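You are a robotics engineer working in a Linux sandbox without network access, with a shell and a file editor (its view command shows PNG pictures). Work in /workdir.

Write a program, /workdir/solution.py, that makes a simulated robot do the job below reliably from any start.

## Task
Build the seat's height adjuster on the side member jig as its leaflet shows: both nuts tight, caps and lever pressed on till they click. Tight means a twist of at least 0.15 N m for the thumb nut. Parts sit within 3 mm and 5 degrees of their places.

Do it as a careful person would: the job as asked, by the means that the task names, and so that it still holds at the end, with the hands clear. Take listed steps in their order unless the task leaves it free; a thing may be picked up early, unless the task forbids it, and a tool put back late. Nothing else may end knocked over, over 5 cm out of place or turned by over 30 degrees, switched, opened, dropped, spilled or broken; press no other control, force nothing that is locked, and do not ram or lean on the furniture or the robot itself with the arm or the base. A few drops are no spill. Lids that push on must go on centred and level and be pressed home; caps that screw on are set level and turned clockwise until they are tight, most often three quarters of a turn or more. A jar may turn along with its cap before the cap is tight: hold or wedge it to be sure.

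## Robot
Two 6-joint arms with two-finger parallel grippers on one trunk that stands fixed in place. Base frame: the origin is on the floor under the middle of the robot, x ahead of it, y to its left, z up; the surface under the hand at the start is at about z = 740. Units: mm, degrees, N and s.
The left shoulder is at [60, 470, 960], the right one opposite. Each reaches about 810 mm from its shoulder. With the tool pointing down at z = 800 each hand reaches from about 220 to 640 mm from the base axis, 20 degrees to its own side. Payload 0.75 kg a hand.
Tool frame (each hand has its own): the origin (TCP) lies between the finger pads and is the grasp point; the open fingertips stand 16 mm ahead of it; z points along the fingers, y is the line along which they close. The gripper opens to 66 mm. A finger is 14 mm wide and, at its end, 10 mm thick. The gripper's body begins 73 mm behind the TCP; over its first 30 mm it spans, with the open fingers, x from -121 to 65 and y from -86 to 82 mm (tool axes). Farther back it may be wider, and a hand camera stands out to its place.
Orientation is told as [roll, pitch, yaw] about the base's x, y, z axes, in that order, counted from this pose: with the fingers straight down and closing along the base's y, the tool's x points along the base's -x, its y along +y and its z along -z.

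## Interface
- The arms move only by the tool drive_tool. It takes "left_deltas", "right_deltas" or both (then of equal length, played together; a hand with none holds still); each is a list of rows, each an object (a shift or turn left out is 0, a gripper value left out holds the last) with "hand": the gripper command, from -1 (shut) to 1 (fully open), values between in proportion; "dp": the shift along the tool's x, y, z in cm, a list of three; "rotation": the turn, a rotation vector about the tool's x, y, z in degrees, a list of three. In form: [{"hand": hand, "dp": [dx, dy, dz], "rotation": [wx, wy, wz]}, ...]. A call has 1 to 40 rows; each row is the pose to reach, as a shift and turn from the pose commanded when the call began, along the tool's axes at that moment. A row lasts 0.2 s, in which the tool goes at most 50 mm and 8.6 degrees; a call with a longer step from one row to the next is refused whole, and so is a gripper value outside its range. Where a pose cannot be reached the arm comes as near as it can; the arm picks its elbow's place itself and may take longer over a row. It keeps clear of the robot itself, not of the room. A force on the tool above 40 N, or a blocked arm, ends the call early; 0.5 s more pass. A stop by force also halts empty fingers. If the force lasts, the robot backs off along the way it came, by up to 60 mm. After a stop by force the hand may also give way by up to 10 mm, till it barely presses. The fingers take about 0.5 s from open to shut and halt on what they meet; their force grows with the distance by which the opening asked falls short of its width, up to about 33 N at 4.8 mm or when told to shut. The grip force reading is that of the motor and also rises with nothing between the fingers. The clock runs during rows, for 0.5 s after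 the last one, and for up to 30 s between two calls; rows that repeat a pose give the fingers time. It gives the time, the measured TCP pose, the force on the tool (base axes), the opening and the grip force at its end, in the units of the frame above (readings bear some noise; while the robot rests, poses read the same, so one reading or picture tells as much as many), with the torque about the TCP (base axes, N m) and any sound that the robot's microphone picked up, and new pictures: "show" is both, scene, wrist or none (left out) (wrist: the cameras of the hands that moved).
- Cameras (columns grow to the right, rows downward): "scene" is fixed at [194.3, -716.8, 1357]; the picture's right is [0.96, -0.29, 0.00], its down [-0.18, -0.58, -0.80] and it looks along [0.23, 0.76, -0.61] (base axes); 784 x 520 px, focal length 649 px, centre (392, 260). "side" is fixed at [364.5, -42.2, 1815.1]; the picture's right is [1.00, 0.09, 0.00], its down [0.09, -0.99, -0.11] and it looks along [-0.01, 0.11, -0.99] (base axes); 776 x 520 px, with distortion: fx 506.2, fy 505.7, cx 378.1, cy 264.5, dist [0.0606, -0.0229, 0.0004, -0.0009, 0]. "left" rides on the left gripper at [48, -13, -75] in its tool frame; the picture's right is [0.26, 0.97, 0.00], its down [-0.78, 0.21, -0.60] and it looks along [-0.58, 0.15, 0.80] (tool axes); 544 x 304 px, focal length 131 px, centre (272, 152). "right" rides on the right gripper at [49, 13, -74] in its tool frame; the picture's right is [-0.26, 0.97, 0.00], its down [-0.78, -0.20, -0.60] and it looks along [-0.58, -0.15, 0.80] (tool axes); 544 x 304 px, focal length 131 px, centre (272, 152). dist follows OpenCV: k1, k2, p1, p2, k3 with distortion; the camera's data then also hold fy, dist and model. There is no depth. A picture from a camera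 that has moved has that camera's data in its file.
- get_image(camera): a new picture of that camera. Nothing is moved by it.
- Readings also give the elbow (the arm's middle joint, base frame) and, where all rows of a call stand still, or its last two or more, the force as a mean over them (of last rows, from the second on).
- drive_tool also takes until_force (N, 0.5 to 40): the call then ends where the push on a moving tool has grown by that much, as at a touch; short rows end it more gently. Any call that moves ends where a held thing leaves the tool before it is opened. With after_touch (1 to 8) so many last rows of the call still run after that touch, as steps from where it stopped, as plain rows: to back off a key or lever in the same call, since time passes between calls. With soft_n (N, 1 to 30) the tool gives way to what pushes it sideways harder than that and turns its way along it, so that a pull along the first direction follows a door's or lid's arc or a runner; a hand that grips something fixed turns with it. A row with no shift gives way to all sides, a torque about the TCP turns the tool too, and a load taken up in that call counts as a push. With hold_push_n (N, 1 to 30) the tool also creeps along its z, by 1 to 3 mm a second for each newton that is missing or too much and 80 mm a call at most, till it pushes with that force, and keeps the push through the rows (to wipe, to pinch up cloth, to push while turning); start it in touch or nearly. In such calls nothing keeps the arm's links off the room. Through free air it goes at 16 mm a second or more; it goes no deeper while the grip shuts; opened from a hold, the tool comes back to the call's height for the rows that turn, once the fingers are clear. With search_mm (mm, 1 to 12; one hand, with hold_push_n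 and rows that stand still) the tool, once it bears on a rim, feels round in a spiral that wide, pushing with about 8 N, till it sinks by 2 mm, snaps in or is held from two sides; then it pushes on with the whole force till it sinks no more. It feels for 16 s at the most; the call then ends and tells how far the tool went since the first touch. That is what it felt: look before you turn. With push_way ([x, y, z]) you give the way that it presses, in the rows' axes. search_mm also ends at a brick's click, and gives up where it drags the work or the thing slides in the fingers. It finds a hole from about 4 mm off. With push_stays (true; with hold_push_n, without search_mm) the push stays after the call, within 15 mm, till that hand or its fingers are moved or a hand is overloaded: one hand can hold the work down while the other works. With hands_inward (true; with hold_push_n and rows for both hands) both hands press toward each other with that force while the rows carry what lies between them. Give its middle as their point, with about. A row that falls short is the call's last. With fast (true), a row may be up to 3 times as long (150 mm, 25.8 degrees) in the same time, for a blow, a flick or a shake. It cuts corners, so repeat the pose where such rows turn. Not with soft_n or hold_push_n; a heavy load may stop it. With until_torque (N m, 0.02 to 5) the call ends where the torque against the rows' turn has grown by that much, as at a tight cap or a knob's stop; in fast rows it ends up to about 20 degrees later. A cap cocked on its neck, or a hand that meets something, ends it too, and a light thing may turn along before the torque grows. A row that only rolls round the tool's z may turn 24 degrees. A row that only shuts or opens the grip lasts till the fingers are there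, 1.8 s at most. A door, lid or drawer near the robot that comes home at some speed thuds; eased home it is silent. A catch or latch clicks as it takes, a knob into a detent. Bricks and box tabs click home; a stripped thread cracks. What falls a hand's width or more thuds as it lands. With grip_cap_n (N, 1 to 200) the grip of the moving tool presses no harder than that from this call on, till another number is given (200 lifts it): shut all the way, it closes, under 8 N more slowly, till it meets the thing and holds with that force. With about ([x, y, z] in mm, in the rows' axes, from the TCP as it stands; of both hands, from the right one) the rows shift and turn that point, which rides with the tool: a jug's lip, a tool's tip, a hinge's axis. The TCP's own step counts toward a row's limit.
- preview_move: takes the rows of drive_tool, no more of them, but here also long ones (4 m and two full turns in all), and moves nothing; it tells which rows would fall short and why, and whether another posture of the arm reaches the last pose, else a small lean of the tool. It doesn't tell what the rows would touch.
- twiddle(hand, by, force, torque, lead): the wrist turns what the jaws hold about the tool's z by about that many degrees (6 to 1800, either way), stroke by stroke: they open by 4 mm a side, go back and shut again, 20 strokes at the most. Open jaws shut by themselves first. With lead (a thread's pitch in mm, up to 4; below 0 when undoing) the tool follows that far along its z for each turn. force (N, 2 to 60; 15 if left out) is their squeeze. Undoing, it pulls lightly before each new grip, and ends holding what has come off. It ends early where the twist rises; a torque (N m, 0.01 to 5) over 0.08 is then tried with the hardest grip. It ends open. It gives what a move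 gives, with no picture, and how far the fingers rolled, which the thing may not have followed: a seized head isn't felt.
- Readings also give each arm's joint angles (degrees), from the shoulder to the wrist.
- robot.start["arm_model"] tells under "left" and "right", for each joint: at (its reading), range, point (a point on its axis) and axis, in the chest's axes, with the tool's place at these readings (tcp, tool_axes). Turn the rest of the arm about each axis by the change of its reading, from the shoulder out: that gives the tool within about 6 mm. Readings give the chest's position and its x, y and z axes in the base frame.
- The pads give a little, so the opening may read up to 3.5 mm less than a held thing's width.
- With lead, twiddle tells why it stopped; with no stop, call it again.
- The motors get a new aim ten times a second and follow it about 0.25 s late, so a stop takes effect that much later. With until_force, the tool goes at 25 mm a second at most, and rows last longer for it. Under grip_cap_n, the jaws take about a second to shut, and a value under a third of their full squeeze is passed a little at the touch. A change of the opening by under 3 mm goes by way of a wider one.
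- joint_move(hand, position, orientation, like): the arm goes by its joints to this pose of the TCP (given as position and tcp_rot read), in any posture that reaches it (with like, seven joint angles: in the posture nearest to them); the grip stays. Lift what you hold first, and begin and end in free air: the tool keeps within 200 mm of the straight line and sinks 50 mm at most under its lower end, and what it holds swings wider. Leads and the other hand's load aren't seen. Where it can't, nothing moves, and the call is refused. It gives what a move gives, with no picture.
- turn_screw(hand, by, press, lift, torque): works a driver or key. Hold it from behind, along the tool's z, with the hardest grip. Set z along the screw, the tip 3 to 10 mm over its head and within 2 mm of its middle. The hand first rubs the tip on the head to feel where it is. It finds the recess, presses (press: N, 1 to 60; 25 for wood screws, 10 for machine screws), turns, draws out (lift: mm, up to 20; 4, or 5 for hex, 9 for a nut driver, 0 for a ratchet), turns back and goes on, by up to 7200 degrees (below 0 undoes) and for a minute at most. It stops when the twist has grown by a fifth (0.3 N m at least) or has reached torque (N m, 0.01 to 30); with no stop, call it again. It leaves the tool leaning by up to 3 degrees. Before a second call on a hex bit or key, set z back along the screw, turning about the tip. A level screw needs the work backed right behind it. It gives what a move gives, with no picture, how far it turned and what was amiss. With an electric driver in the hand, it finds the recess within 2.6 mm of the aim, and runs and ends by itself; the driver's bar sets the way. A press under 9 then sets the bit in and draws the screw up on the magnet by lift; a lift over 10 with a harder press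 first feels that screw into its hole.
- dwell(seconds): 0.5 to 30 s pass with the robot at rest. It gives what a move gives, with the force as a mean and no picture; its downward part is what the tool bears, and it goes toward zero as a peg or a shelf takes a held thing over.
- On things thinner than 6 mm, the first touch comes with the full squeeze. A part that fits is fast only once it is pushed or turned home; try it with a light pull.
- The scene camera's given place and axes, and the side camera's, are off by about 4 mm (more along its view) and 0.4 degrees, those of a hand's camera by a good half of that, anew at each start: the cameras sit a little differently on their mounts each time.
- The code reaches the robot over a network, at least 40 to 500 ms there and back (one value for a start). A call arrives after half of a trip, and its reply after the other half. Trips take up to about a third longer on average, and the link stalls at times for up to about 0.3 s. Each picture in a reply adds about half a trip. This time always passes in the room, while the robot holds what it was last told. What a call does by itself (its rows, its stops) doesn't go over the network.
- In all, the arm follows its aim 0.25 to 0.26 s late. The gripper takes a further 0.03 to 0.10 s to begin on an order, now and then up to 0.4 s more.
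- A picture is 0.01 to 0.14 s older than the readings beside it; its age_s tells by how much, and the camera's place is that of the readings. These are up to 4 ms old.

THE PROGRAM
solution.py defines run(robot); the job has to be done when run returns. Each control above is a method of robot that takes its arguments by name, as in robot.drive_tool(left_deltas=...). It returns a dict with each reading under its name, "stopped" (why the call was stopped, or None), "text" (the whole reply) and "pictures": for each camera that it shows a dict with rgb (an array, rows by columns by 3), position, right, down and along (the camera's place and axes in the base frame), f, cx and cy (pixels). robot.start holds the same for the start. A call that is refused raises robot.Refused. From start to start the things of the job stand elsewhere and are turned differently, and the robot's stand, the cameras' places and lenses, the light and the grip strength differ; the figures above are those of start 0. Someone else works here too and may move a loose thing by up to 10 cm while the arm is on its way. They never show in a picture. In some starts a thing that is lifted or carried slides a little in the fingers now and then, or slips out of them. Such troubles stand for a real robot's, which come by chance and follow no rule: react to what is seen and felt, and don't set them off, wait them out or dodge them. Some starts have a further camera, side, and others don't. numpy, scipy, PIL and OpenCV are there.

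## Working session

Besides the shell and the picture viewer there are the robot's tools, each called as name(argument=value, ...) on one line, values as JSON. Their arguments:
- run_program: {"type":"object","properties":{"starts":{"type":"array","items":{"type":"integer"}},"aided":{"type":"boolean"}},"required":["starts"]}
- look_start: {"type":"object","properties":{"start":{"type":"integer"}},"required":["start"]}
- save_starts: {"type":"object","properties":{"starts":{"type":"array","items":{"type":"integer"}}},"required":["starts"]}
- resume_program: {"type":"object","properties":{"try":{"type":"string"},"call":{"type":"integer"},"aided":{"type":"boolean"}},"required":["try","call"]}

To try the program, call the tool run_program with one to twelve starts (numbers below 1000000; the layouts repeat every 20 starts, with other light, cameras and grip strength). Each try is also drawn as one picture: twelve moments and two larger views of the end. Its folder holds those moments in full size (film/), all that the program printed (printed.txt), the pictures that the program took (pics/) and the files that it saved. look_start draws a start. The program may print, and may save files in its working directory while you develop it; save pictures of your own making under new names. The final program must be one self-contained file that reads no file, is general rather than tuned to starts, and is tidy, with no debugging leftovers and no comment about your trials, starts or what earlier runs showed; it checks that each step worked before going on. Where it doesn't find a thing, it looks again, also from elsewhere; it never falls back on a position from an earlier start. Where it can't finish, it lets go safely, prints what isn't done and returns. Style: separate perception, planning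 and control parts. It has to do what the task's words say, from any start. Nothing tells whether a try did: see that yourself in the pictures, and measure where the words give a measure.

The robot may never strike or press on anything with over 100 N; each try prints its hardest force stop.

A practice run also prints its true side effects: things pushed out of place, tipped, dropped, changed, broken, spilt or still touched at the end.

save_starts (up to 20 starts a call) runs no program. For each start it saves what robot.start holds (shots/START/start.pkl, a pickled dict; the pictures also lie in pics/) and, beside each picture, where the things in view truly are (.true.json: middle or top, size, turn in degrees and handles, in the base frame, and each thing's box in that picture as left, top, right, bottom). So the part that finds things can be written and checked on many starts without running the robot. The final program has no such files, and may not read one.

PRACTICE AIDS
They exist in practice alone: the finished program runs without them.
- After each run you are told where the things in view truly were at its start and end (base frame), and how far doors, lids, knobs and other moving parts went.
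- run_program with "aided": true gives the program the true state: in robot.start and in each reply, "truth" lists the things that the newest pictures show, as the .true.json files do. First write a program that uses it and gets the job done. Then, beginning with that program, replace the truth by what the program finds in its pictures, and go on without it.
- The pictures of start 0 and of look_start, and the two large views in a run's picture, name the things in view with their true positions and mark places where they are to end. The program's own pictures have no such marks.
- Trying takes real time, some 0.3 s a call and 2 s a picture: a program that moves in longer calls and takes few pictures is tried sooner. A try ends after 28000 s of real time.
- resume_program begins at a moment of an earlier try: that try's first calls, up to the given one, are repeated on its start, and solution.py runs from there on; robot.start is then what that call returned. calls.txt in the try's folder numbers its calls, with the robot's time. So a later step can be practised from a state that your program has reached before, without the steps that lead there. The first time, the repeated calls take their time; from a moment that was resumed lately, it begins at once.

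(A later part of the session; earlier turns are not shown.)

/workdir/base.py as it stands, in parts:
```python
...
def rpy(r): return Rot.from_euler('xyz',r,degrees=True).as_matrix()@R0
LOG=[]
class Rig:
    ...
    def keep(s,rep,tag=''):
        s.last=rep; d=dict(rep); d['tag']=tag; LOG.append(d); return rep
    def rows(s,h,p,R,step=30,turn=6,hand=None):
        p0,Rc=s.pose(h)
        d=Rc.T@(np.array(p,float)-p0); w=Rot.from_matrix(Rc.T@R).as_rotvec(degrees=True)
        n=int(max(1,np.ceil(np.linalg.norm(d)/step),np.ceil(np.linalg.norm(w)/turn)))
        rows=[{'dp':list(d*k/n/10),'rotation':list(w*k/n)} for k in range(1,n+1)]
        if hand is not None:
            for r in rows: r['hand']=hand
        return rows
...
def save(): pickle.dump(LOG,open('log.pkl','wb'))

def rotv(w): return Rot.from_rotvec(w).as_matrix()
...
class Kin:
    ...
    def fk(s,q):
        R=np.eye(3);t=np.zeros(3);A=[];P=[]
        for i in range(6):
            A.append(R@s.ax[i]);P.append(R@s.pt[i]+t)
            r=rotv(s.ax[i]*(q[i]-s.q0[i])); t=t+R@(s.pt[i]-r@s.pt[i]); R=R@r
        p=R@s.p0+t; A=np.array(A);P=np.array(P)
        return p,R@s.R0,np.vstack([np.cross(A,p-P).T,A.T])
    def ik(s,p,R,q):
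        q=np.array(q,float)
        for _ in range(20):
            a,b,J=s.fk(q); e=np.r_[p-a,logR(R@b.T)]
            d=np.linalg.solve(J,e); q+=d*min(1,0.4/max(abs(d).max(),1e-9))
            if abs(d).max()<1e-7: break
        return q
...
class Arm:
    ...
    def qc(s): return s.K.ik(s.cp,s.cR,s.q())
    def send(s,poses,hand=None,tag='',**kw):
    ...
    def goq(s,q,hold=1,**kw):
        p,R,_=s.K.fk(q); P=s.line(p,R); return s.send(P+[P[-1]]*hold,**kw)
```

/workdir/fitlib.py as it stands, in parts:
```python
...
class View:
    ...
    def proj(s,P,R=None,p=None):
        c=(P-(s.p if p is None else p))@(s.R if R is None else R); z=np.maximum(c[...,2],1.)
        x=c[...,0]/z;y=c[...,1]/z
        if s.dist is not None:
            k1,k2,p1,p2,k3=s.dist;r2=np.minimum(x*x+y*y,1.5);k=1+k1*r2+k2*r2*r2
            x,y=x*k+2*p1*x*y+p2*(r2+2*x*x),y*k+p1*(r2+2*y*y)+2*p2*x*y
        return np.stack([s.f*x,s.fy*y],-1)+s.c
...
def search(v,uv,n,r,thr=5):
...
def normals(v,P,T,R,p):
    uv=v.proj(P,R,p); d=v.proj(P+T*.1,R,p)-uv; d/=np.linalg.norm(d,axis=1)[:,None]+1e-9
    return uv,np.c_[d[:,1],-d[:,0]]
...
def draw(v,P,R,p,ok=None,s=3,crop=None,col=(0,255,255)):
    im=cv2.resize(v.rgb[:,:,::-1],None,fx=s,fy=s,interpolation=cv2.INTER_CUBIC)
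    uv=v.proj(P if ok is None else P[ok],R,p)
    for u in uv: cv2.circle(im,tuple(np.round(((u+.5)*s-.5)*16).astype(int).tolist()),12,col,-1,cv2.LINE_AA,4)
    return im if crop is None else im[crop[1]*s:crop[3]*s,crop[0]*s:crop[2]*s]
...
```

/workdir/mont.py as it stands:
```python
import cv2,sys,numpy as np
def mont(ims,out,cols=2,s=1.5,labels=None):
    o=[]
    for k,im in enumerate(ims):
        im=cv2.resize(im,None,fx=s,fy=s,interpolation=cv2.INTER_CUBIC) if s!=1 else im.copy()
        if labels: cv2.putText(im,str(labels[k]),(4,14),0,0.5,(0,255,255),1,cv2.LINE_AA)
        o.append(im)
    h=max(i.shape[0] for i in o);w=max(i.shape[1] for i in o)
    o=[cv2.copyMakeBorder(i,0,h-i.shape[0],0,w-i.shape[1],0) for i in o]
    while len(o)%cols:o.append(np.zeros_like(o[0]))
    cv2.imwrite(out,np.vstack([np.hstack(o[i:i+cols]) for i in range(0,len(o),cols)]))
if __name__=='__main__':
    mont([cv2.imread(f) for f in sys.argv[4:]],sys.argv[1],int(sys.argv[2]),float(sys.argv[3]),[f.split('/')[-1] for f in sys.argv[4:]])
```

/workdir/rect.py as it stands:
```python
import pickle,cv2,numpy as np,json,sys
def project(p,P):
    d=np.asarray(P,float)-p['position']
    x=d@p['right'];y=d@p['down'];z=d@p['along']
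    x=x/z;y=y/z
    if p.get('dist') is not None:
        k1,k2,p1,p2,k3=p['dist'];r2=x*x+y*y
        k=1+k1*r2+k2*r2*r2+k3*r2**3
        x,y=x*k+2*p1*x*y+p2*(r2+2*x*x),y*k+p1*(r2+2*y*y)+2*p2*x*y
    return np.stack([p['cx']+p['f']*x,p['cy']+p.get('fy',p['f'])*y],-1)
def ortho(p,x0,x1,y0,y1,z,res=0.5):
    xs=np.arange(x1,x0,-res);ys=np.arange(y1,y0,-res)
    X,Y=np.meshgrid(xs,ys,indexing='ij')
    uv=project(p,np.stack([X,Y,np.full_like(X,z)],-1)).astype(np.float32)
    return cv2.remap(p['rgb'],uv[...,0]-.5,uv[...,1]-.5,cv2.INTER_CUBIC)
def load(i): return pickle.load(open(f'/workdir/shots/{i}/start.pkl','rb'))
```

run_program(starts=[0,21,42])

```text
start 0: the program ran to its end; ended at 186 s after 122 calls; force stops 0; side effects: none; picture: runs/005_start0/film.png
truly, at the start (base frame, mm): pivot bush middle [364.0, 300.0, 745.0], turned 172.0 degrees; pivot bush middle [306.0, 288.0, 745.0], turned -123.0 degrees; front link middle [505.0, 277.0, 755.0], turned -79.0 degrees; toothed link middle [537.0, 100.0, 755.0], turned -79.0 degrees; ratchet unit middle [524.0, -85.0, 760.0], turned -94.0 degrees; retaining cap middle [277.0, 397.0, 747.0], turned 39.0 degrees; retaining cap middle [333.0, 370.0, 747.0], turned -93.0 degrees; retaining cap middle [380.0, 247.0, 747.0], turned 2.0 degrees; retaining cap middle [255.0, 311.0, 747.0], turned -93.0 degrees; thumb nut middle [398.0, -147.0, 748.0], turned -121.0 degrees; thumb nut middle [354.0, -314.0, 748.0], turned 51.0 degrees; height lever middle [569.0, -170.0, 748.0], turned -13.0 degrees; hub cap middle [317.0, -188.0, 747.0], turned -75.0 degrees; link pad middle [523.0, 182.0, 746.0], turned -79.0 degrees; height adjuster leaflet middle [725.0, 135.0, 873.0], turned -90.0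 degrees
truly, at the end (base frame, mm): pivot bush middle [364.0, 300.0, 745.0], turned 172.0 degrees; pivot bush middle [306.0, 288.0, 745.0], turned -123.0 degrees; front link middle [505.0, 277.0, 755.0], turned -79.0 degrees; toothed link middle [537.0, 100.0, 755.0], turned -79.0 degrees; ratchet unit middle [524.0, -85.0, 760.0], turned -94.0 degrees; retaining cap middle [277.0, 397.0, 747.0], turned 39.0 degrees; retaining cap middle [333.0, 370.0, 747.0], turned -93.0 degrees; retaining cap middle [380.0, 247.0, 747.0], turned 2.0 degrees; retaining cap middle [255.0, 311.0, 747.0], turned -93.0 degrees; thumb nut middle [398.0, -147.0, 748.0], turned -121.0 degrees; thumb nut middle [354.0, -314.0, 748.0], turned 51.0 degrees; height lever middle [569.0, -170.0, 748.0], turned -13.0 degrees; hub cap middle [317.0, -188.0, 747.0], turned -75.0 degrees; gear middle [380.0, -680.0, 754.0], turned 90.0 degrees; knurled nut middle [545.0, -420.0, 748.0], turned 90.0 degrees; gearbox cover middle [549.0, -510.0, 748.0], turned -90.0 degrees
every row is in reach
left hand would fall short: row 1 (row 1: the arm is stretched; short by 462.0 mm and 0.0 degrees; no clear posture reaches the last pose from here) dict_keys(['stopped', 'text', 'left hand would fall short', 'pictures'])
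t: 1.8
left_position: [301.6, 449.1, 994.8]
left_tcp_rot: [0.0, 1.3, -0.2]
left_wrist_force: [8.3, -1.3, 3.1]
left_ft_torque: [0.04, 0.21, 0.02]
left_finger_gap: 66.0
left_gripper_force: 0.0
left_joint angles: [4.8, -19.7, 0.0, 122.8, 0.1, 78.3, 4.5]
left_elbow: [14.8, 473.3, 1263.6]
right_position: [349.6, -54.5, 1026.8]
right_tcp_rot: [-0.6, 0.5, 0.1]
right_wrist_force: [1.6, 0.5, 1.1]
right_ft_torque: [-0.1, 0.08, -0.01]
right_finger_gap: 65.9
right_gripper_force: 0.0
right_joint angles: [55.1, 32.9, 0.0, 48.1, 0.1, 99.9, 54.9]
right_elbow: [185.3, -295.6, 1178.4]
chest position: [-0.1, 0.0, 960.1]
chest axes: [[1.0, 0.0001, 0.0], [-0.0001, 1.0, 0.0], [0.0, 0.0, 1.0]]

start 21: the program ran to its end; ended at 200 s after 122 calls; force stops 0; side effects: none; picture: runs/005_start21/film.png
truly, at the start (base frame, mm): pivot bush middle [417.0, 341.0, 745.0], turned -165.0 degrees; pivot bush middle [482.0, 386.0, 745.0], turned 24.0 degrees; front link middle [617.0, 307.0, 755.0], turned -90.0 degrees; toothed link middle [617.0, 127.0, 755.0], turned -90.0 degrees; ratchet unit middle [529.0, -92.0, 760.0], turned -95.0 degrees; retaining cap middle [329.0, 363.0, 747.0], turned -148.0 degrees; retaining cap middle [335.0, 299.0, 747.0], turned -137.0 degrees; retaining cap middle [478.0, 302.0, 747.0], turned -151.0 degrees; retaining cap middle [364.0, 449.0, 747.0], turned -82.0 degrees; thumb nut middle [465.0, -242.0, 748.0], turned 85.0 degrees; thumb nut middle [394.0, -60.0, 748.0], turned 17.0 degrees; height lever middle [396.0, -182.0, 748.0], turned -12.0 degrees; hub cap middle [348.0, -79.0, 747.0], turned 151.0 degrees; link pad middle [617.0, 210.0, 746.0], turned -90.0 degrees
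truly, at the end (base frame, mm): pivot bush middle [417.0, 341.0, 745.0], turned -165.0 degrees; pivot bush middle [482.0, 386.0, 745.0], turned 24.0 degrees; front link middle [617.0, 307.0, 755.0], turned -90.0 degrees; toothed link middle [617.0, 127.0, 755.0], turned -90.0 degrees; ratchet unit middle [529.0, -92.0, 760.0], turned -95.0 degrees; retaining cap middle [329.0, 363.0, 747.0], turned -148.0 degrees; retaining cap middle [335.0, 299.0, 747.0], turned -137.0 degrees; retaining cap middle [478.0, 302.0, 747.0], turned -151.0 degrees; retaining cap middle [364.0, 449.0, 747.0], turned -82.0 degrees; thumb nut middle [465.0, -242.0, 748.0], turned 85.0 degrees; thumb nut middle [394.0, -60.0, 748.0], turned 17.0 degrees; height lever middle [396.0, -182.0, 748.0], turned -12.0 degrees; hub cap middle [348.0, -79.0, 747.0], turned 151.0 degrees; gear middle [430.0, -630.0, 754.0], turned 90.0 degrees; stripped gear middle [506.0, -630.0, 754.0], turned 90.0 degrees; gearbox cover middle [599.0, -460.0, 748.0], turned -90.0 degrees
every row is in reach
left hand would fall short: row 1 (row 1: the arm is stretched; short by 399.0 mm and 0.0 degrees; no clear posture reaches the last pose from here) dict_keys(['stopped', 'text', 'left hand would fall short', 'pictures'])
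t: 2.0
left_position: [300.9, 448.5, 995.6]
left_tcp_rot: [0.0, 1.2, -0.1]
left_wrist_force: [6.9, -0.9, 2.6]
left_ft_torque: [-0.02, 0.21, -0.01]
left_finger_gap: 65.9
left_gripper_force: 0.0
left_joint angles: [5.0, -19.9, 0.0, 122.8, 0.1, 78.3, 4.9]
left_elbow: [11.8, 474.1, 1262.8]
right_position: [350.3, -48.8, 976.0]
right_tcp_rot: [-0.8, 0.5, 0.0]
right_wrist_force: [2.6, 3.6, 1.2]
right_ft_torque: [-0.07, 0.1, 0.03]
right_finger_gap: 66.2
right_gripper_force: 0.1
right_joint angles: [55.4, 33.3, 0.0, 57.1, 0.0, 90.5, 55.3]
right_elbow: [182.5, -291.3, 1178.1]
chest position: [0.0, 0.0, 960.2]
chest axes: [[1.0, 0.0001, 0.0], [-0.0001, 1.0, 0.0], [0.0, 0.0, 1.0]]

start 42: the program ran to its end; ended at 176 s after 122 calls; force stops 0; side effects: none; picture: runs/005_start42/film.png
truly, at the start (base frame, mm): pivot bush middle [639.0, 308.0, 745.0], turned -111.0 degrees; pivot bush middle [267.0, 270.0, 745.0], turned 139.0 degrees; front link middle [538.0, 272.0, 755.0], turned -90.0 degrees; toothed link middle [537.0, 92.0, 755.0], turned -90.0 degrees; ratchet unit middle [542.0, -84.0, 760.0], turned 7.0 degrees; retaining cap middle [403.0, 280.0, 747.0], turned 60.0 degrees; retaining cap middle [258.0, 26.0, 747.0], turned -112.0 degrees; retaining cap middle [266.0, 175.0, 747.0], turned -132.0 degrees; retaining cap middle [351.0, 262.0, 747.0], turned 70.0 degrees; thumb nut middle [286.0, -142.0, 748.0], turned -43.0 degrees; thumb nut middle [544.0, -193.0, 748.0], turned 106.0 degrees; height lever middle [443.0, -189.0, 748.0], turned 108.0 degrees; hub cap middle [310.0, -223.0, 747.0], turned 135.0 degrees; link pad middle [538.0, 175.0, 746.0], turned -90.0 degrees; height adjuster leaflet middle [740.0, 1.0, 873.0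], turned -86.0 degrees
truly, at the end (base frame, mm): pivot bush middle [639.0, 308.0, 745.0], turned -111.0 degrees; pivot bush middle [267.0, 270.0, 745.0], turned 139.0 degrees; front link middle [538.0, 272.0, 755.0], turned -90.0 degrees; toothed link middle [537.0, 92.0, 755.0], turned -90.0 degrees; ratchet unit middle [542.0, -84.0, 760.0], turned 7.0 degrees; retaining cap middle [403.0, 280.0, 747.0], turned 60.0 degrees; retaining cap middle [258.0, 26.0, 747.0], turned -112.0 degrees; retaining cap middle [266.0, 175.0, 747.0], turned -132.0 degrees; retaining cap middle [351.0, 262.0, 747.0], turned 70.0 degrees; thumb nut middle [286.0, -142.0, 748.0], turned -43.0 degrees; thumb nut middle [544.0, -193.0, 748.0], turned 106.0 degrees; height lever middle [443.0, -189.0, 748.0], turned 108.0 degrees; hub cap middle [310.0, -223.0, 747.0], turned 135.0 degrees; gear middle [380.0, -680.0, 754.0], turned 90.0 degrees; knurled nut middle [545.0, -420.0, 748.0], turned 90.0 degrees; gearbox cover middle [549.0, -510.0, 748.0], turned -90.0 degrees
every row is in reach
left hand would fall short: row 1 (row 1: the arm is stretched; short by 436.0 mm and 0.0 degrees; no clear posture reaches the last pose from here) dict_keys(['stopped', 'text', 'left hand would fall short', 'pictures'])
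t: 1.6
left_position: [301.1, 448.4, 995.5]
left_tcp_rot: [0.0, 1.5, -0.1]
left_wrist_force: [6.5, -0.1, 2.1]
left_ft_torque: [-0.03, 0.25, 0.06]
left_finger_gap: 66.1
left_gripper_force: 0.1
left_joint angles: [5.0, -19.7, 0.0, 122.7, 0.1, 78.6, 4.8]
left_elbow: [16.2, 473.6, 1260.0]
right_position: [342.5, -89.4, 1014.6]
right_tcp_rot: [-0.5, 0.4, 0.1]
right_wrist_force: [4.6, 6.4, 4.0]
right_ft_torque: [-0.23, 0.17, 0.01]
right_finger_gap: 65.9
right_gripper_force: 0.0
right_joint angles: [53.4, 24.0, 0.0, 65.2, 0.0, 91.5, 53.3]
right_elbow: [166.2, -325.9, 1209.3]
chest position: [0.1, 0.1, 960.0]
chest axes: [[1.0, 0.0001, 0.0], [-0.0001, 1.0, 0.0], [0.0, 0.0, 1.0]]
```

```bash
cd /workdir; cat > fr1.py <<'E'
from base import *
np.set_printoptions(precision=2,suppress=True,linewidth=200)
for run in ('0','21','42'):
  L=pickle.load(open(f'runs/005_start{run}/log.pkl','rb'))
  for h in ('left','right'):
    K=Kin(L[0],h);prev=K.q(L[0],h);rows=[]
    for l in L[1:]:
        if l['h']!=h: continue
        q=K.q(l,h);qc=K.ik(l['cp'],l['cR'],q);p,R,J=K.fk(q)
        w=p-R[:,2]*199.7; g=-(J[2]+np.cross(J[3:].T,w-p)[:,2])/500
        rows.append((np.degrees(qc-q),np.degrees(q-prev),g,np.degrees(q)));prev=q
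    e=np.array([r[0] for r in rows]);d=np.array([r[1] for r in rows]);g=np.array([r[2] for r in rows]);Q=np.array([r[3] for r in rows])
    print(run,h)
    for j in range(6):
        m=abs(d[:,j])>.5; s=np.sign(d[m,j])
        X=np.c_[np.ones(m.sum()),s] if j not in(1,2) else np.c_[np.ones(m.sum()),s,g[m,j],s*g[m,j]]
        x=np.linalg.lstsq(X,e[m,j],rcond=None)[0]; print('  ',j,m.sum(),x,'rms %.2f'%np.std(e[m,j]-X@x), (g[m,j].min().round(2),g[m,j].max().round(2)) if j in(1,2) else '')
E
python3 fr1.py
```

```text
0 left
   0 45 [-0.01  0.15] rms 0.11 
   1 44 [ 0.29  0.77 -1.8   0.46] rms 0.18 (np.float64(0.49), np.float64(1.17))
   2 49 [-0.01  0.8  -0.59 -0.67] rms 0.33 (np.float64(0.46), np.float64(0.6))
   3 37 [0.02 0.12] rms 0.15 
   4 44 [0.01 0.15] rms 0.28 
   5 50 [-0.    0.18] rms 0.19 
0 right
   0 45 [0.03 0.18] rms 0.11 
   1 49 [ 0.01  0.57 -1.45  0.65] rms 0.15 (np.float64(0.49), np.float64(1.15))
   2 49 [ 0.64  0.57 -1.93 -0.32] rms 0.29 (np.float64(0.46), np.float64(0.6))
   3 33 [-0.04  0.1 ] rms 0.15 
   4 42 [0.06 0.16] rms 0.22 
   5 48 [0.03 0.23] rms 0.21 
21 left
   0 47 [0.05 0.18] rms 0.11 
   1 46 [ 0.28  0.64 -1.75  0.44] rms 0.17 (np.float64(0.49), np.float64(1.17))
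   2 48 [-0.86  1.7   0.9  -2.49] rms 0.28 (np.float64(0.46), np.float64(0.6))
   3 40 [-0.01  0.1 ] rms 0.14 
   4 45 [0.08 0.11] rms 0.19 
   5 50 [0.03 0.23] rms 0.21 
21 right
   0 46 [-0.02  0.17] rms 0.11 
   1 48 [ 0.44  0.23 -1.93  1.05] rms 0.18 (np.float64(0.49), np.float64(1.15))
   2 48 [-0.63  1.26  0.44 -1.59] rms 0.36 (np.float64(0.46), np.float64(0.6))
   3 33 [0.02 0.13] rms 0.13 
   4 44 [0.01 0.13] rms 0.28 
   5 47 [-0.02  0.15] rms 0.16 
42 left
   0 45 [-0.04  0.12] rms 0.12 
   1 47 [ 0.22  0.34 -1.65  0.82] rms 0.18 (np.float64(0.49), np.float64(1.17))
   2 50 [ 0.13  0.61 -0.94 -0.53] rms 0.33 (np.float64(0.46), np.float64(0.6))
   3 37 [0.01 0.12] rms 0.13 
   4 43 [-0.05  0.18] rms 0.23 
   5 46 [-0.07  0.13] rms 0.20 
42 right
   0 42 [-0.    0.16] rms 0.10 
   1 48 [-0.1   0.22 -1.3   1.02] rms 0.19 (np.float64(0.49), np.float64(1.15))
   2 49 [ 0.78  0.51 -2.25 -0.11] rms 0.37 (np.float64(0.46), np.float64(0.6))
   3 37 [-0.04  0.15] rms 0.14 
   4 41 [0.05 0.25] rms 0.27 
   5 48 [0.  0.2] rms 0.16 
```

```bash
cd /workdir
cat base.py > solution.py; cat >> solution.py <<'E'
def run(robot):
    g=Rig(robot); g.keep(robot.start,'start')
    a=Arm(g,'left')
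    def jm(a,p,e):
        r=g.keep(robot.joint_move(hand=a.h,position=list(map(float,p)),orientation=list(map(float,e))),'jm')
        a.cp=np.array(p,float);a.cR=rpy(e);LOG[-1].update(h=a.h,cp=a.cp.copy(),cR=a.cR.copy())
    jm(Arm(g,'right'),[300,-450,1000],[0,0,0])
    jm(a,[400,120,900],[0,0,0])
    q=a.qc(); s=np.radians([1,1,-1,1,1,1])
    for rep in range(2):
        a.goq(q-4*s,tag='pre'); a.goq(q,tag='pre')
        for k in range(1,41): a.goq(q+s*k*.05,tag=f'small{rep}',hold=0)
    for k in range(6): a.goq(q+s*2,tag='rest',hold=0)
    g.keep(robot.dwell(seconds=5),'dwell');LOG[-1].update(h=a.h,cp=a.cp.copy(),cR=a.cR.copy())
    # decaying dither
    A=np.radians([.5,1.8,1.1,.5,.7,.5])
    for rep in range(8):
        a.goq(q+s*3*(-1)**rep,tag='pre')
        n=10 if rep<4 else 20
        P=[a.K.fk(q+s/abs(s)*A*(-1)**k*(1-k/n))[:2] for k in range(n+1) for _ in range(1 if rep%4<2 else 2)][:39]
        a.send(P+[a.K.fk(q)[:2]],tag='dither')
    save()
E
```

```text
(no output)
```

run_program(starts=[0])

```text
start 0: the program ran to its end; ended at 138 s after 109 calls; force stops 0; side effects: none; picture: runs/006_start0/film.png
truly, at the start (base frame, mm): pivot bush middle [364.0, 300.0, 745.0], turned 172.0 degrees; pivot bush middle [306.0, 288.0, 745.0], turned -123.0 degrees; front link middle [505.0, 277.0, 755.0], turned -79.0 degrees; toothed link middle [537.0, 100.0, 755.0], turned -79.0 degrees; ratchet unit middle [524.0, -85.0, 760.0], turned -94.0 degrees; retaining cap middle [277.0, 397.0, 747.0], turned 39.0 degrees; retaining cap middle [333.0, 370.0, 747.0], turned -93.0 degrees; retaining cap middle [380.0, 247.0, 747.0], turned 2.0 degrees; retaining cap middle [255.0, 311.0, 747.0], turned -93.0 degrees; thumb nut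 middle [398.0, -147.0, 748.0], turned -121.0 degrees; thumb nut middle [354.0, -314.0, 748.0], turned 51.0 degrees; height lever middle [569.0, -170.0, 748.0], turned -13.0 degrees; hub cap middle [317.0, -188.0, 747.0], turned -75.0 degrees; link pad middle [523.0, 182.0, 746.0], turned -79.0 degrees; height adjuster leaflet middle [725.0, 135.0, 873.0], turned -90.0 degrees
truly, at the end (base frame, mm): pivot bush middle [364.0, 300.0, 745.0], turned 172.0 degrees; pivot bush middle [306.0, 288.0, 745.0], turned -123.0 degrees; front link middle [505.0, 277.0, 755.0], turned -79.0 degrees; toothed link middle [537.0, 100.0, 755.0], turned -79.0 degrees; ratchet unit middle [524.0, -85.0, 760.0], turned -94.0 degrees; retaining cap middle [277.0, 397.0, 747.0], turned 39.0 degrees; retaining cap middle [333.0, 370.0, 747.0], turned -93.0 degrees; retaining cap middle [380.0, 247.0, 747.0], turned 2.0 degrees; retaining cap middle [255.0, 311.0, 747.0], turned -93.0 degrees; thumb nut middle [398.0, -147.0, 748.0], turned -121.0 degrees; thumb nut middle [354.0, -314.0, 748.0], turned 51.0 degrees; height lever middle [569.0, -170.0, 748.0], turned -13.0 degrees; hub cap middle [317.0, -188.0, 747.0], turned -75.0 degrees; link pad middle [523.0, 182.0, 746.0], turned -79.0 degrees; height adjuster leaflet middle [725.0, 135.0, 873.0], turned -90.0 degrees; gear middle [380.0, -680.0, 754.0], turned 90.0 degrees
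```

```bash
cd /workdir; python3 - <<'E'
from base import *
np.set_printoptions(precision=2,suppress=True,linewidth=200)
L=pickle.load(open('runs/006_start0/log.pkl','rb'));K=Kin(L[0],'left');h='left'
D={}
for l in L[2:]:
    q=K.q(l,h);qc=K.ik(l['cp'],l['cR'],q);D.setdefault(l['tag'],[]).append((np.degrees(qc),np.degrees(q),l['left_position'],l['left_wrist_force']))
q0=D['pre'][1][0]
for a,b in list(zip(D['small0'],D['small1']))[:30]: print(a[1]-q0,b[1]-q0,a[2])
for t in('rest','dwell','dither'):
    for a in D[t]: print(t,a[1]-q0,a[2],a[3])
E
```

```text
[-0.15  0.23  0.56 -0.21  0.14 -0.08] [-0.17  0.37  0.61 -0.14  0.02 -0.33] [398.9, 123.9, 895.3]
[-0.14  0.21  0.66 -0.21  0.06 -0.08] [-0.16  0.4   0.53 -0.14  0.06 -0.33] [398.7, 124.0, 895.0]
[ 0.    0.27  0.52 -0.21  0.13  0.06] [-0.12  0.43  0.52 -0.14  0.04 -0.28] [398.1, 122.9, 895.1]
[ 0.08  0.3   0.52 -0.21  0.11  0.14] [-0.11  0.46  0.47 -0.14  0.06 -0.37] [397.7, 122.4, 894.9]
[ 0.13  0.32  0.54 -0.21  0.06  0.19] [ 0.06  0.46  0.47 -0.14  0.07 -0.1 ] [397.4, 122.1, 894.6]
[ 0.18  0.36  0.5  -0.21  0.07  0.24] [ 0.08  0.48  0.45 -0.14  0.06 -0.18] [397.2, 121.7, 894.5]
[0.16 0.46 0.33 0.31 0.04 0.17] [ 0.13  0.61  0.44 -0.06  0.01 -0.06] [396.6, 120.0, 894.4]
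[0.18 0.47 0.34 0.31 0.03 0.18] [ 0.13  0.68  0.4   0.39 -0.02 -0.1 ] [396.5, 119.9, 894.3]
[0.21 0.47 0.37 0.31 0.   0.21] [ 0.14  0.7   0.39  0.39 -0.04 -0.09] [396.3, 119.8, 894.2]
[ 0.31  0.51  0.35  0.32 -0.02  0.31] [ 0.23  0.76  0.33  0.39 -0.04  0.  ] [395.8, 119.1, 893.9]
[0.37 0.78 0.38 0.63 0.24 0.37] [ 0.25  0.78  0.32  0.39 -0.04  0.03] [393.7, 119.0, 891.5]
[0.42 0.81 0.32 0.63 0.27 0.32] [ 0.26  0.79  0.29  0.39 -0.03  0.03] [393.5, 118.6, 891.6]
[0.42 0.83 0.27 0.63 0.29 0.32] [0.3  1.01 0.3  0.7  0.31 0.07] [393.6, 118.5, 891.6]
[0.4  0.87 0.16 0.63 0.36 0.3 ] [0.3  1.07 0.2  0.7  0.35 0.07] [393.9, 118.4, 891.8]
[0.46 0.92 0.18 0.63 0.3  0.36] [0.34 1.14 0.08 0.7  0.4  0.02] [393.6, 118.0, 891.3]
[0.6  0.92 0.19 0.63 0.29 0.4 ] [0.36 1.16 0.02 0.7  0.44 0.03] [392.7, 117.2, 891.3]
[0.72 0.94 0.13 0.63 0.33 0.52] [0.47 1.14 0.07 0.7  0.4  0.15] [392.1, 116.4, 891.4]
[0.85 0.99 0.1  0.64 0.31 0.65] [ 0.59  1.19 -0.04  0.7   0.46  0.16] [391.4, 115.5, 891.1]
[0.87 1.   0.11 0.64 0.29 0.66] [ 0.6   1.21 -0.07  0.7   0.47  0.17] [391.3, 115.4, 891.0]
[ 0.85  1.36 -0.33  0.95  1.07  0.65] [0.72 1.19 0.01 0.71 0.41 0.3 ] [390.0, 115.4, 890.2]
[ 0.85  1.46 -0.53  0.95  1.16  0.65] [ 0.73  1.2  -0.01  0.71  0.42  0.3 ] [390.4, 115.0, 890.3]
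[ 0.89  1.47 -0.57  0.95  1.19  0.69] [ 0.71  1.45 -0.2   1.03  0.92  0.68] [390.2, 114.7, 890.4]
[ 0.98  1.46 -0.57  0.88  1.14  0.7 ] [ 0.72  1.46 -0.24  1.03  0.94  0.69] [390.0, 114.2, 890.5]
[ 1.01  1.49 -0.63  0.88  1.18  0.73] [ 0.81  1.52 -0.38  1.03  1.03  0.78] [389.9, 113.9, 890.6]
[ 1.14  1.53 -0.68  0.88  1.17  0.86] [ 0.82  1.52 -0.41  1.03  1.05  0.79] [389.2, 113.0, 890.4]
[ 1.25  1.57 -0.69  0.89  1.15  0.97] [ 0.88  1.56 -0.46  1.04  1.06  0.85] [388.6, 112.3, 890.2]
[ 1.27  1.57 -0.65  0.89  1.11  0.99] [ 1.06  1.57 -0.26  1.05  0.84  1.02] [388.4, 112.2, 890.0]
[ 1.27  1.57 -0.65  0.89  1.09  0.99] [ 1.14  1.59 -0.34  1.05  0.91  1.1 ] [388.4, 112.2, 889.9]
[ 1.37  1.54 -0.54  0.89  1.03  1.09] [ 1.19  1.62 -0.39  1.05  0.93  1.15] [387.6, 111.8, 889.7]
[ 1.35  2.05 -1.1   1.52  1.61  1.39] [ 1.23  1.71 -0.56  1.5   0.98  1.17] [386.3, 110.3, 888.2]
rest [ 1.65  2.4  -1.3   1.83  1.73  1.29] [383.8, 107.8, 886.2] [-5.5, 5.7, 0.7]
rest [ 1.66  2.41 -1.32  1.83  1.74  1.3 ] [383.8, 107.7, 886.2] [-4.0, 6.1, 1.3]
rest [ 1.67  2.45 -1.37  1.83  1.74  1.31] [383.8, 107.5, 886.1] [-4.6, 5.5, 0.7]
rest [ 1.67  2.45 -1.37  1.83  1.74  1.31] [383.8, 107.5, 886.1] [-4.2, 5.0, 0.7]
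rest [ 1.65  2.42 -1.29  1.9   1.63  1.27] [383.8, 107.4, 886.0] [-4.2, 4.8, 1.4]
rest [ 1.64  2.45 -1.33  1.9   1.63  1.25] [384.0, 107.4, 885.9] [-5.1, 5.5, 0.4]
dwell [ 1.7   2.6  -1.48  1.83  1.71  1.33] [384.0, 107.0, 885.4] [-3.5, 3.0, 0.8]
dither [-0.26  2.35  0.3  -0.06 -0.04 -0.47] [398.7, 124.8, 878.6] [1.4, -2.1, -2.7]
dither [-0.26  0.81  0.63  0.01 -0.03 -0.47] [398.7, 124.4, 890.0] [-7.4, 7.4, -1.9]
dither [-0.25  1.2   0.46  0.08 -0.04 -0.69] [398.8, 123.9, 887.5] [-5.7, 4.4, -2.0]
dither [-0.16  1.65  0.41  0.09 -0.15 -0.41] [398.3, 123.3, 884.0] [-4.0, 3.9, -2.4]
dither [-0.27  1.93  0.42  0.02  0.05 -0.4 ] [398.3, 124.9, 881.6] [-3.9, 3.6, -3.4]
dither [-0.29  1.05  0.39 -0.07  0.05 -0.58] [399.6, 124.3, 889.2] [-5.1, 4.6, -1.4]
dither [-0.21  1.25  0.56 -0.07 -0.33 -0.5 ] [399.2, 123.7, 886.6] [-0.3, 1.4, -1.5]
dither [-0.16  1.42  0.62 -0.06 -0.27 -0.45] [398.4, 123.9, 884.9] [-4.8, 3.4, -2.7]
```

```bash
cd /workdir
cat > fing.py <<'E'
from fitlib import *
from rect import load
from mont import mont
from scipy.optimize import least_squares
np.set_printoptions(precision=2,suppress=True,linewidth=200)
def mk(rep,h):
    v=View(rep['pictures'][h]);tR=rpy(rep[h+'_tcp_rot']);v.Rc=tR.T@v.R;v.pc=tR.T@(v.p-rep[h+'_position']);v.gap=rep[h+'_finger_gap'];v.h=h;return v
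V=[]
for s in range(20):
    d=load(s)
    for h in('left','right'): v=mk(d,h);v.g=len(V);V.append(v)
NOM={h:(Rot.from_matrix([v.Rc for v in V if v.h==h]).mean().as_matrix(),np.mean([v.pc for v in V if v.h==h],0)) for h in('left','right')}
print(NOM, np.std([v.pc for v in V if v.h=='left'],0))
L=pickle.load(open('runs/003_start0/log.pkl','rb'))
for k in (6,8,9,16,17,18,19,20): v=mk(L[k],'left');v.g=0;V.append(v)
L=pickle.load(open('runs/004_start0/log.pkl','rb'))
for k in (43,47,48,45): v=mk(L[k],'left');v.g=0;V.append(v)
for v in V: v.Rc,v.pc=NOM[v.h]
f=np.array([8,-2,1.,-12,20,16,0.])  # xa xb t | x of back edge at z=-30 | outer edge x,y at z=-20 | gap offset
def lines(f,gap):
    P=[];T=[];G=[]
    for s in(-1,1):
        g=gap/2+f[6]
        for k,(a,b,n,t0,t1) in enumerate((([f[0],g,16],[f[1],g,16],5,.2,.8),([f[1],g,16],[f[3],g,-30],16,.08,.9),([f[0],g+f[2],16],[f[4],g+f[5],-20],16,.06,.7))):
            a=np.array(a)*[1,s,1];b=np.array(b)*[1,s,1];P.append(a+(b-a)*np.linspace(t0,t1,n)[:,None]);T.append(np.tile((b-a)/np.linalg.norm(b-a),(n,1)));G+=[k]*n
    return np.vstack(P),np.vstack(T),np.array(G)
if __name__=='__main__':
    # hand-picked initial guess from the 66 mm view
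    v=V[0];off=np.zeros((40,3));off[0]=[-3.3,.25,0]
    def r0(f):
        out=[]
        for s,pts in ((-1,{1:[(226,125),(197,180)],2:[(227,108.3),(192,108.3)]}),(1,{1:[(313,145),(326,208)],2:[(320,131.5),(365,156)]})):
            P,T,G=lines(f,66);m=np.sign(P[:,1])==s
            for k,pp in pts.items():
                uv=v.proj(P[m&(G==k)],v.Rc,v.pc+off[0]);d=uv[-1]-uv[0];n=np.array([d[1],-d[0]])/np.linalg.norm(d)
                out+=[(np.array(p)-uv[0])@n for p in pp]
        return np.r_[out,(f-f0)*.05,f[6]]
    f0=f.copy();f=least_squares(r0,f).x;print(f)
    # coarse offsets
    for v in V[1:40]:
        P,T,G=lines(f,v.gap);best=(-1,0)
        gy=cv2.GaussianBlur(np.log(v.ch[...,0]+10),(0,0),1);gm=np.minimum(np.hypot(cv2.Sobel(gy,5,1,0),cv2.Sobel(gy,5,0,1)),2)
        for o in np.stack(np.meshgrid(*[np.arange(-7,7.1,1)]*3),-1).reshape(-1,3):
            u=np.round(v.proj(P,v.Rc,v.pc+o)).astype(int);sc=gm[u[:,1].clip(0,303),u[:,0]].sum()
            if sc>best[0]:best=(sc,o)
        off[v.g]=best[1]
    rot=np.zeros((40,3))
    for r in (3,3,2,2,1.5,1.5):
        obs=[]
        for v in V:
            P,T,G=lines(f,v.gap);R=rotv(rot[v.g])@v.Rc;uv,n=normals(v,P,T,R,v.pc+off[v.g]);d,g=search(v,uv,n,r)
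            w=(g>12)/(1+(d/(r*.35))**2)
            if v.gap<50: w[(G==2)&(np.sign(P[:,1])==-1)&(P[:,2]<2)]=0
            obs.append((uv+n*d[:,None],n,w))
        def res(x):
            f=x[:7];off=x[7:127].reshape(40,3);rot=x[127:].reshape(40,3)/100
            o=[((v.proj(lines(f,v.gap)[0],rotv(rot[v.g])@v.Rc,v.pc+off[v.g])-t)*n).sum(1)*w/.3 for v,(t,n,w) in zip(V,obs)]
            return np.r_[np.concatenate(o),off.ravel()/2.4,rot.ravel()/np.radians(.25),(off[0,:2]-[-3.3,.25])/.1]
        import scipy.sparse as sp
        S=np.zeros((len(res(np.r_[f,off.ravel(),rot.ravel()])),247),bool);S[:,:7]=1
        for i,v in enumerate(V): S[74*i:74*i+74,7+3*v.g:10+3*v.g]=1;S[74*i:74*i+74,127+3*v.g:130+3*v.g]=1
        S[74*len(V):-2,7:]=np.eye(240);S[-2:,7:9]=1
        s=least_squares(res,np.r_[f,off.ravel(),rot.ravel()*100],jac_sparsity=S,max_nfev=8);f=s.x[:7];off=s.x[7:127].reshape(40,3);rot=s.x[127:].reshape(40,3)/100
        print(r,f,np.std(s.fun[:74*len(V)])*.3)
    print(off[0],np.degrees(rot[0]),off[::2].mean(0),off[1::2].mean(0),off.std(0),np.degrees(rot.std(0)))
    mont([draw(v,lines(f,v.gap)[0],rotv(rot[v.g])@v.Rc,v.pc+off[v.g],s=3,crop=(170,90,380,230)) for v in (V[1],V[6],V[9],V[43],V[45],V[47])],'v/a.png',3,1)
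E
time python3 fing.py
```

```text
{'left': (array([[ 0.26, -0.78, -0.58],
       [ 0.97,  0.21,  0.15],
       [-0.  , -0.6 ,  0.8 ]]), array([ 47.61, -12.57, -73.84])), 'right': (array([[-0.26, -0.78, -0.58],
       [ 0.97, -0.21, -0.15],
       [ 0.  , -0.6 ,  0.8 ]]), array([ 47.67,  12.6 , -74.67]))} [0.39 0.37 0.28]
[  8.47  -2.46  -1.64 -11.74  12.49  25.86   0.93]
3 [  8.08  -2.88  -2.07 -11.44  17.87   4.62   1.27] 0.20349101203983325
3 [  7.59  -3.42  -2.08 -11.41  16.73   7.32   1.39] 0.19910999295886947
2 [  7.49  -3.53  -2.05 -11.38  16.5    7.9    1.33] 0.1687533062547015
2 [  7.48  -3.51  -1.95 -11.29  16.53   7.88   1.26] 0.1677874074347198
1.5 [  7.53  -3.42  -1.94 -11.25  16.59   7.85   1.16] 0.14998086988363254
1.5 [  7.57  -3.32  -1.86 -11.21  16.63   7.91   1.08] 0.1487041572469536
[-3.29  0.46 -4.27] [ 0.59 -0.08 -0.15] [-0.3   1.21 -5.09] [-0.05 -0.9  -3.45] [1.7  1.61 1.91] [0.88 0.13 0.19]
real	0m23.679s
user	0m22.743s
sys	0m0.812s
```

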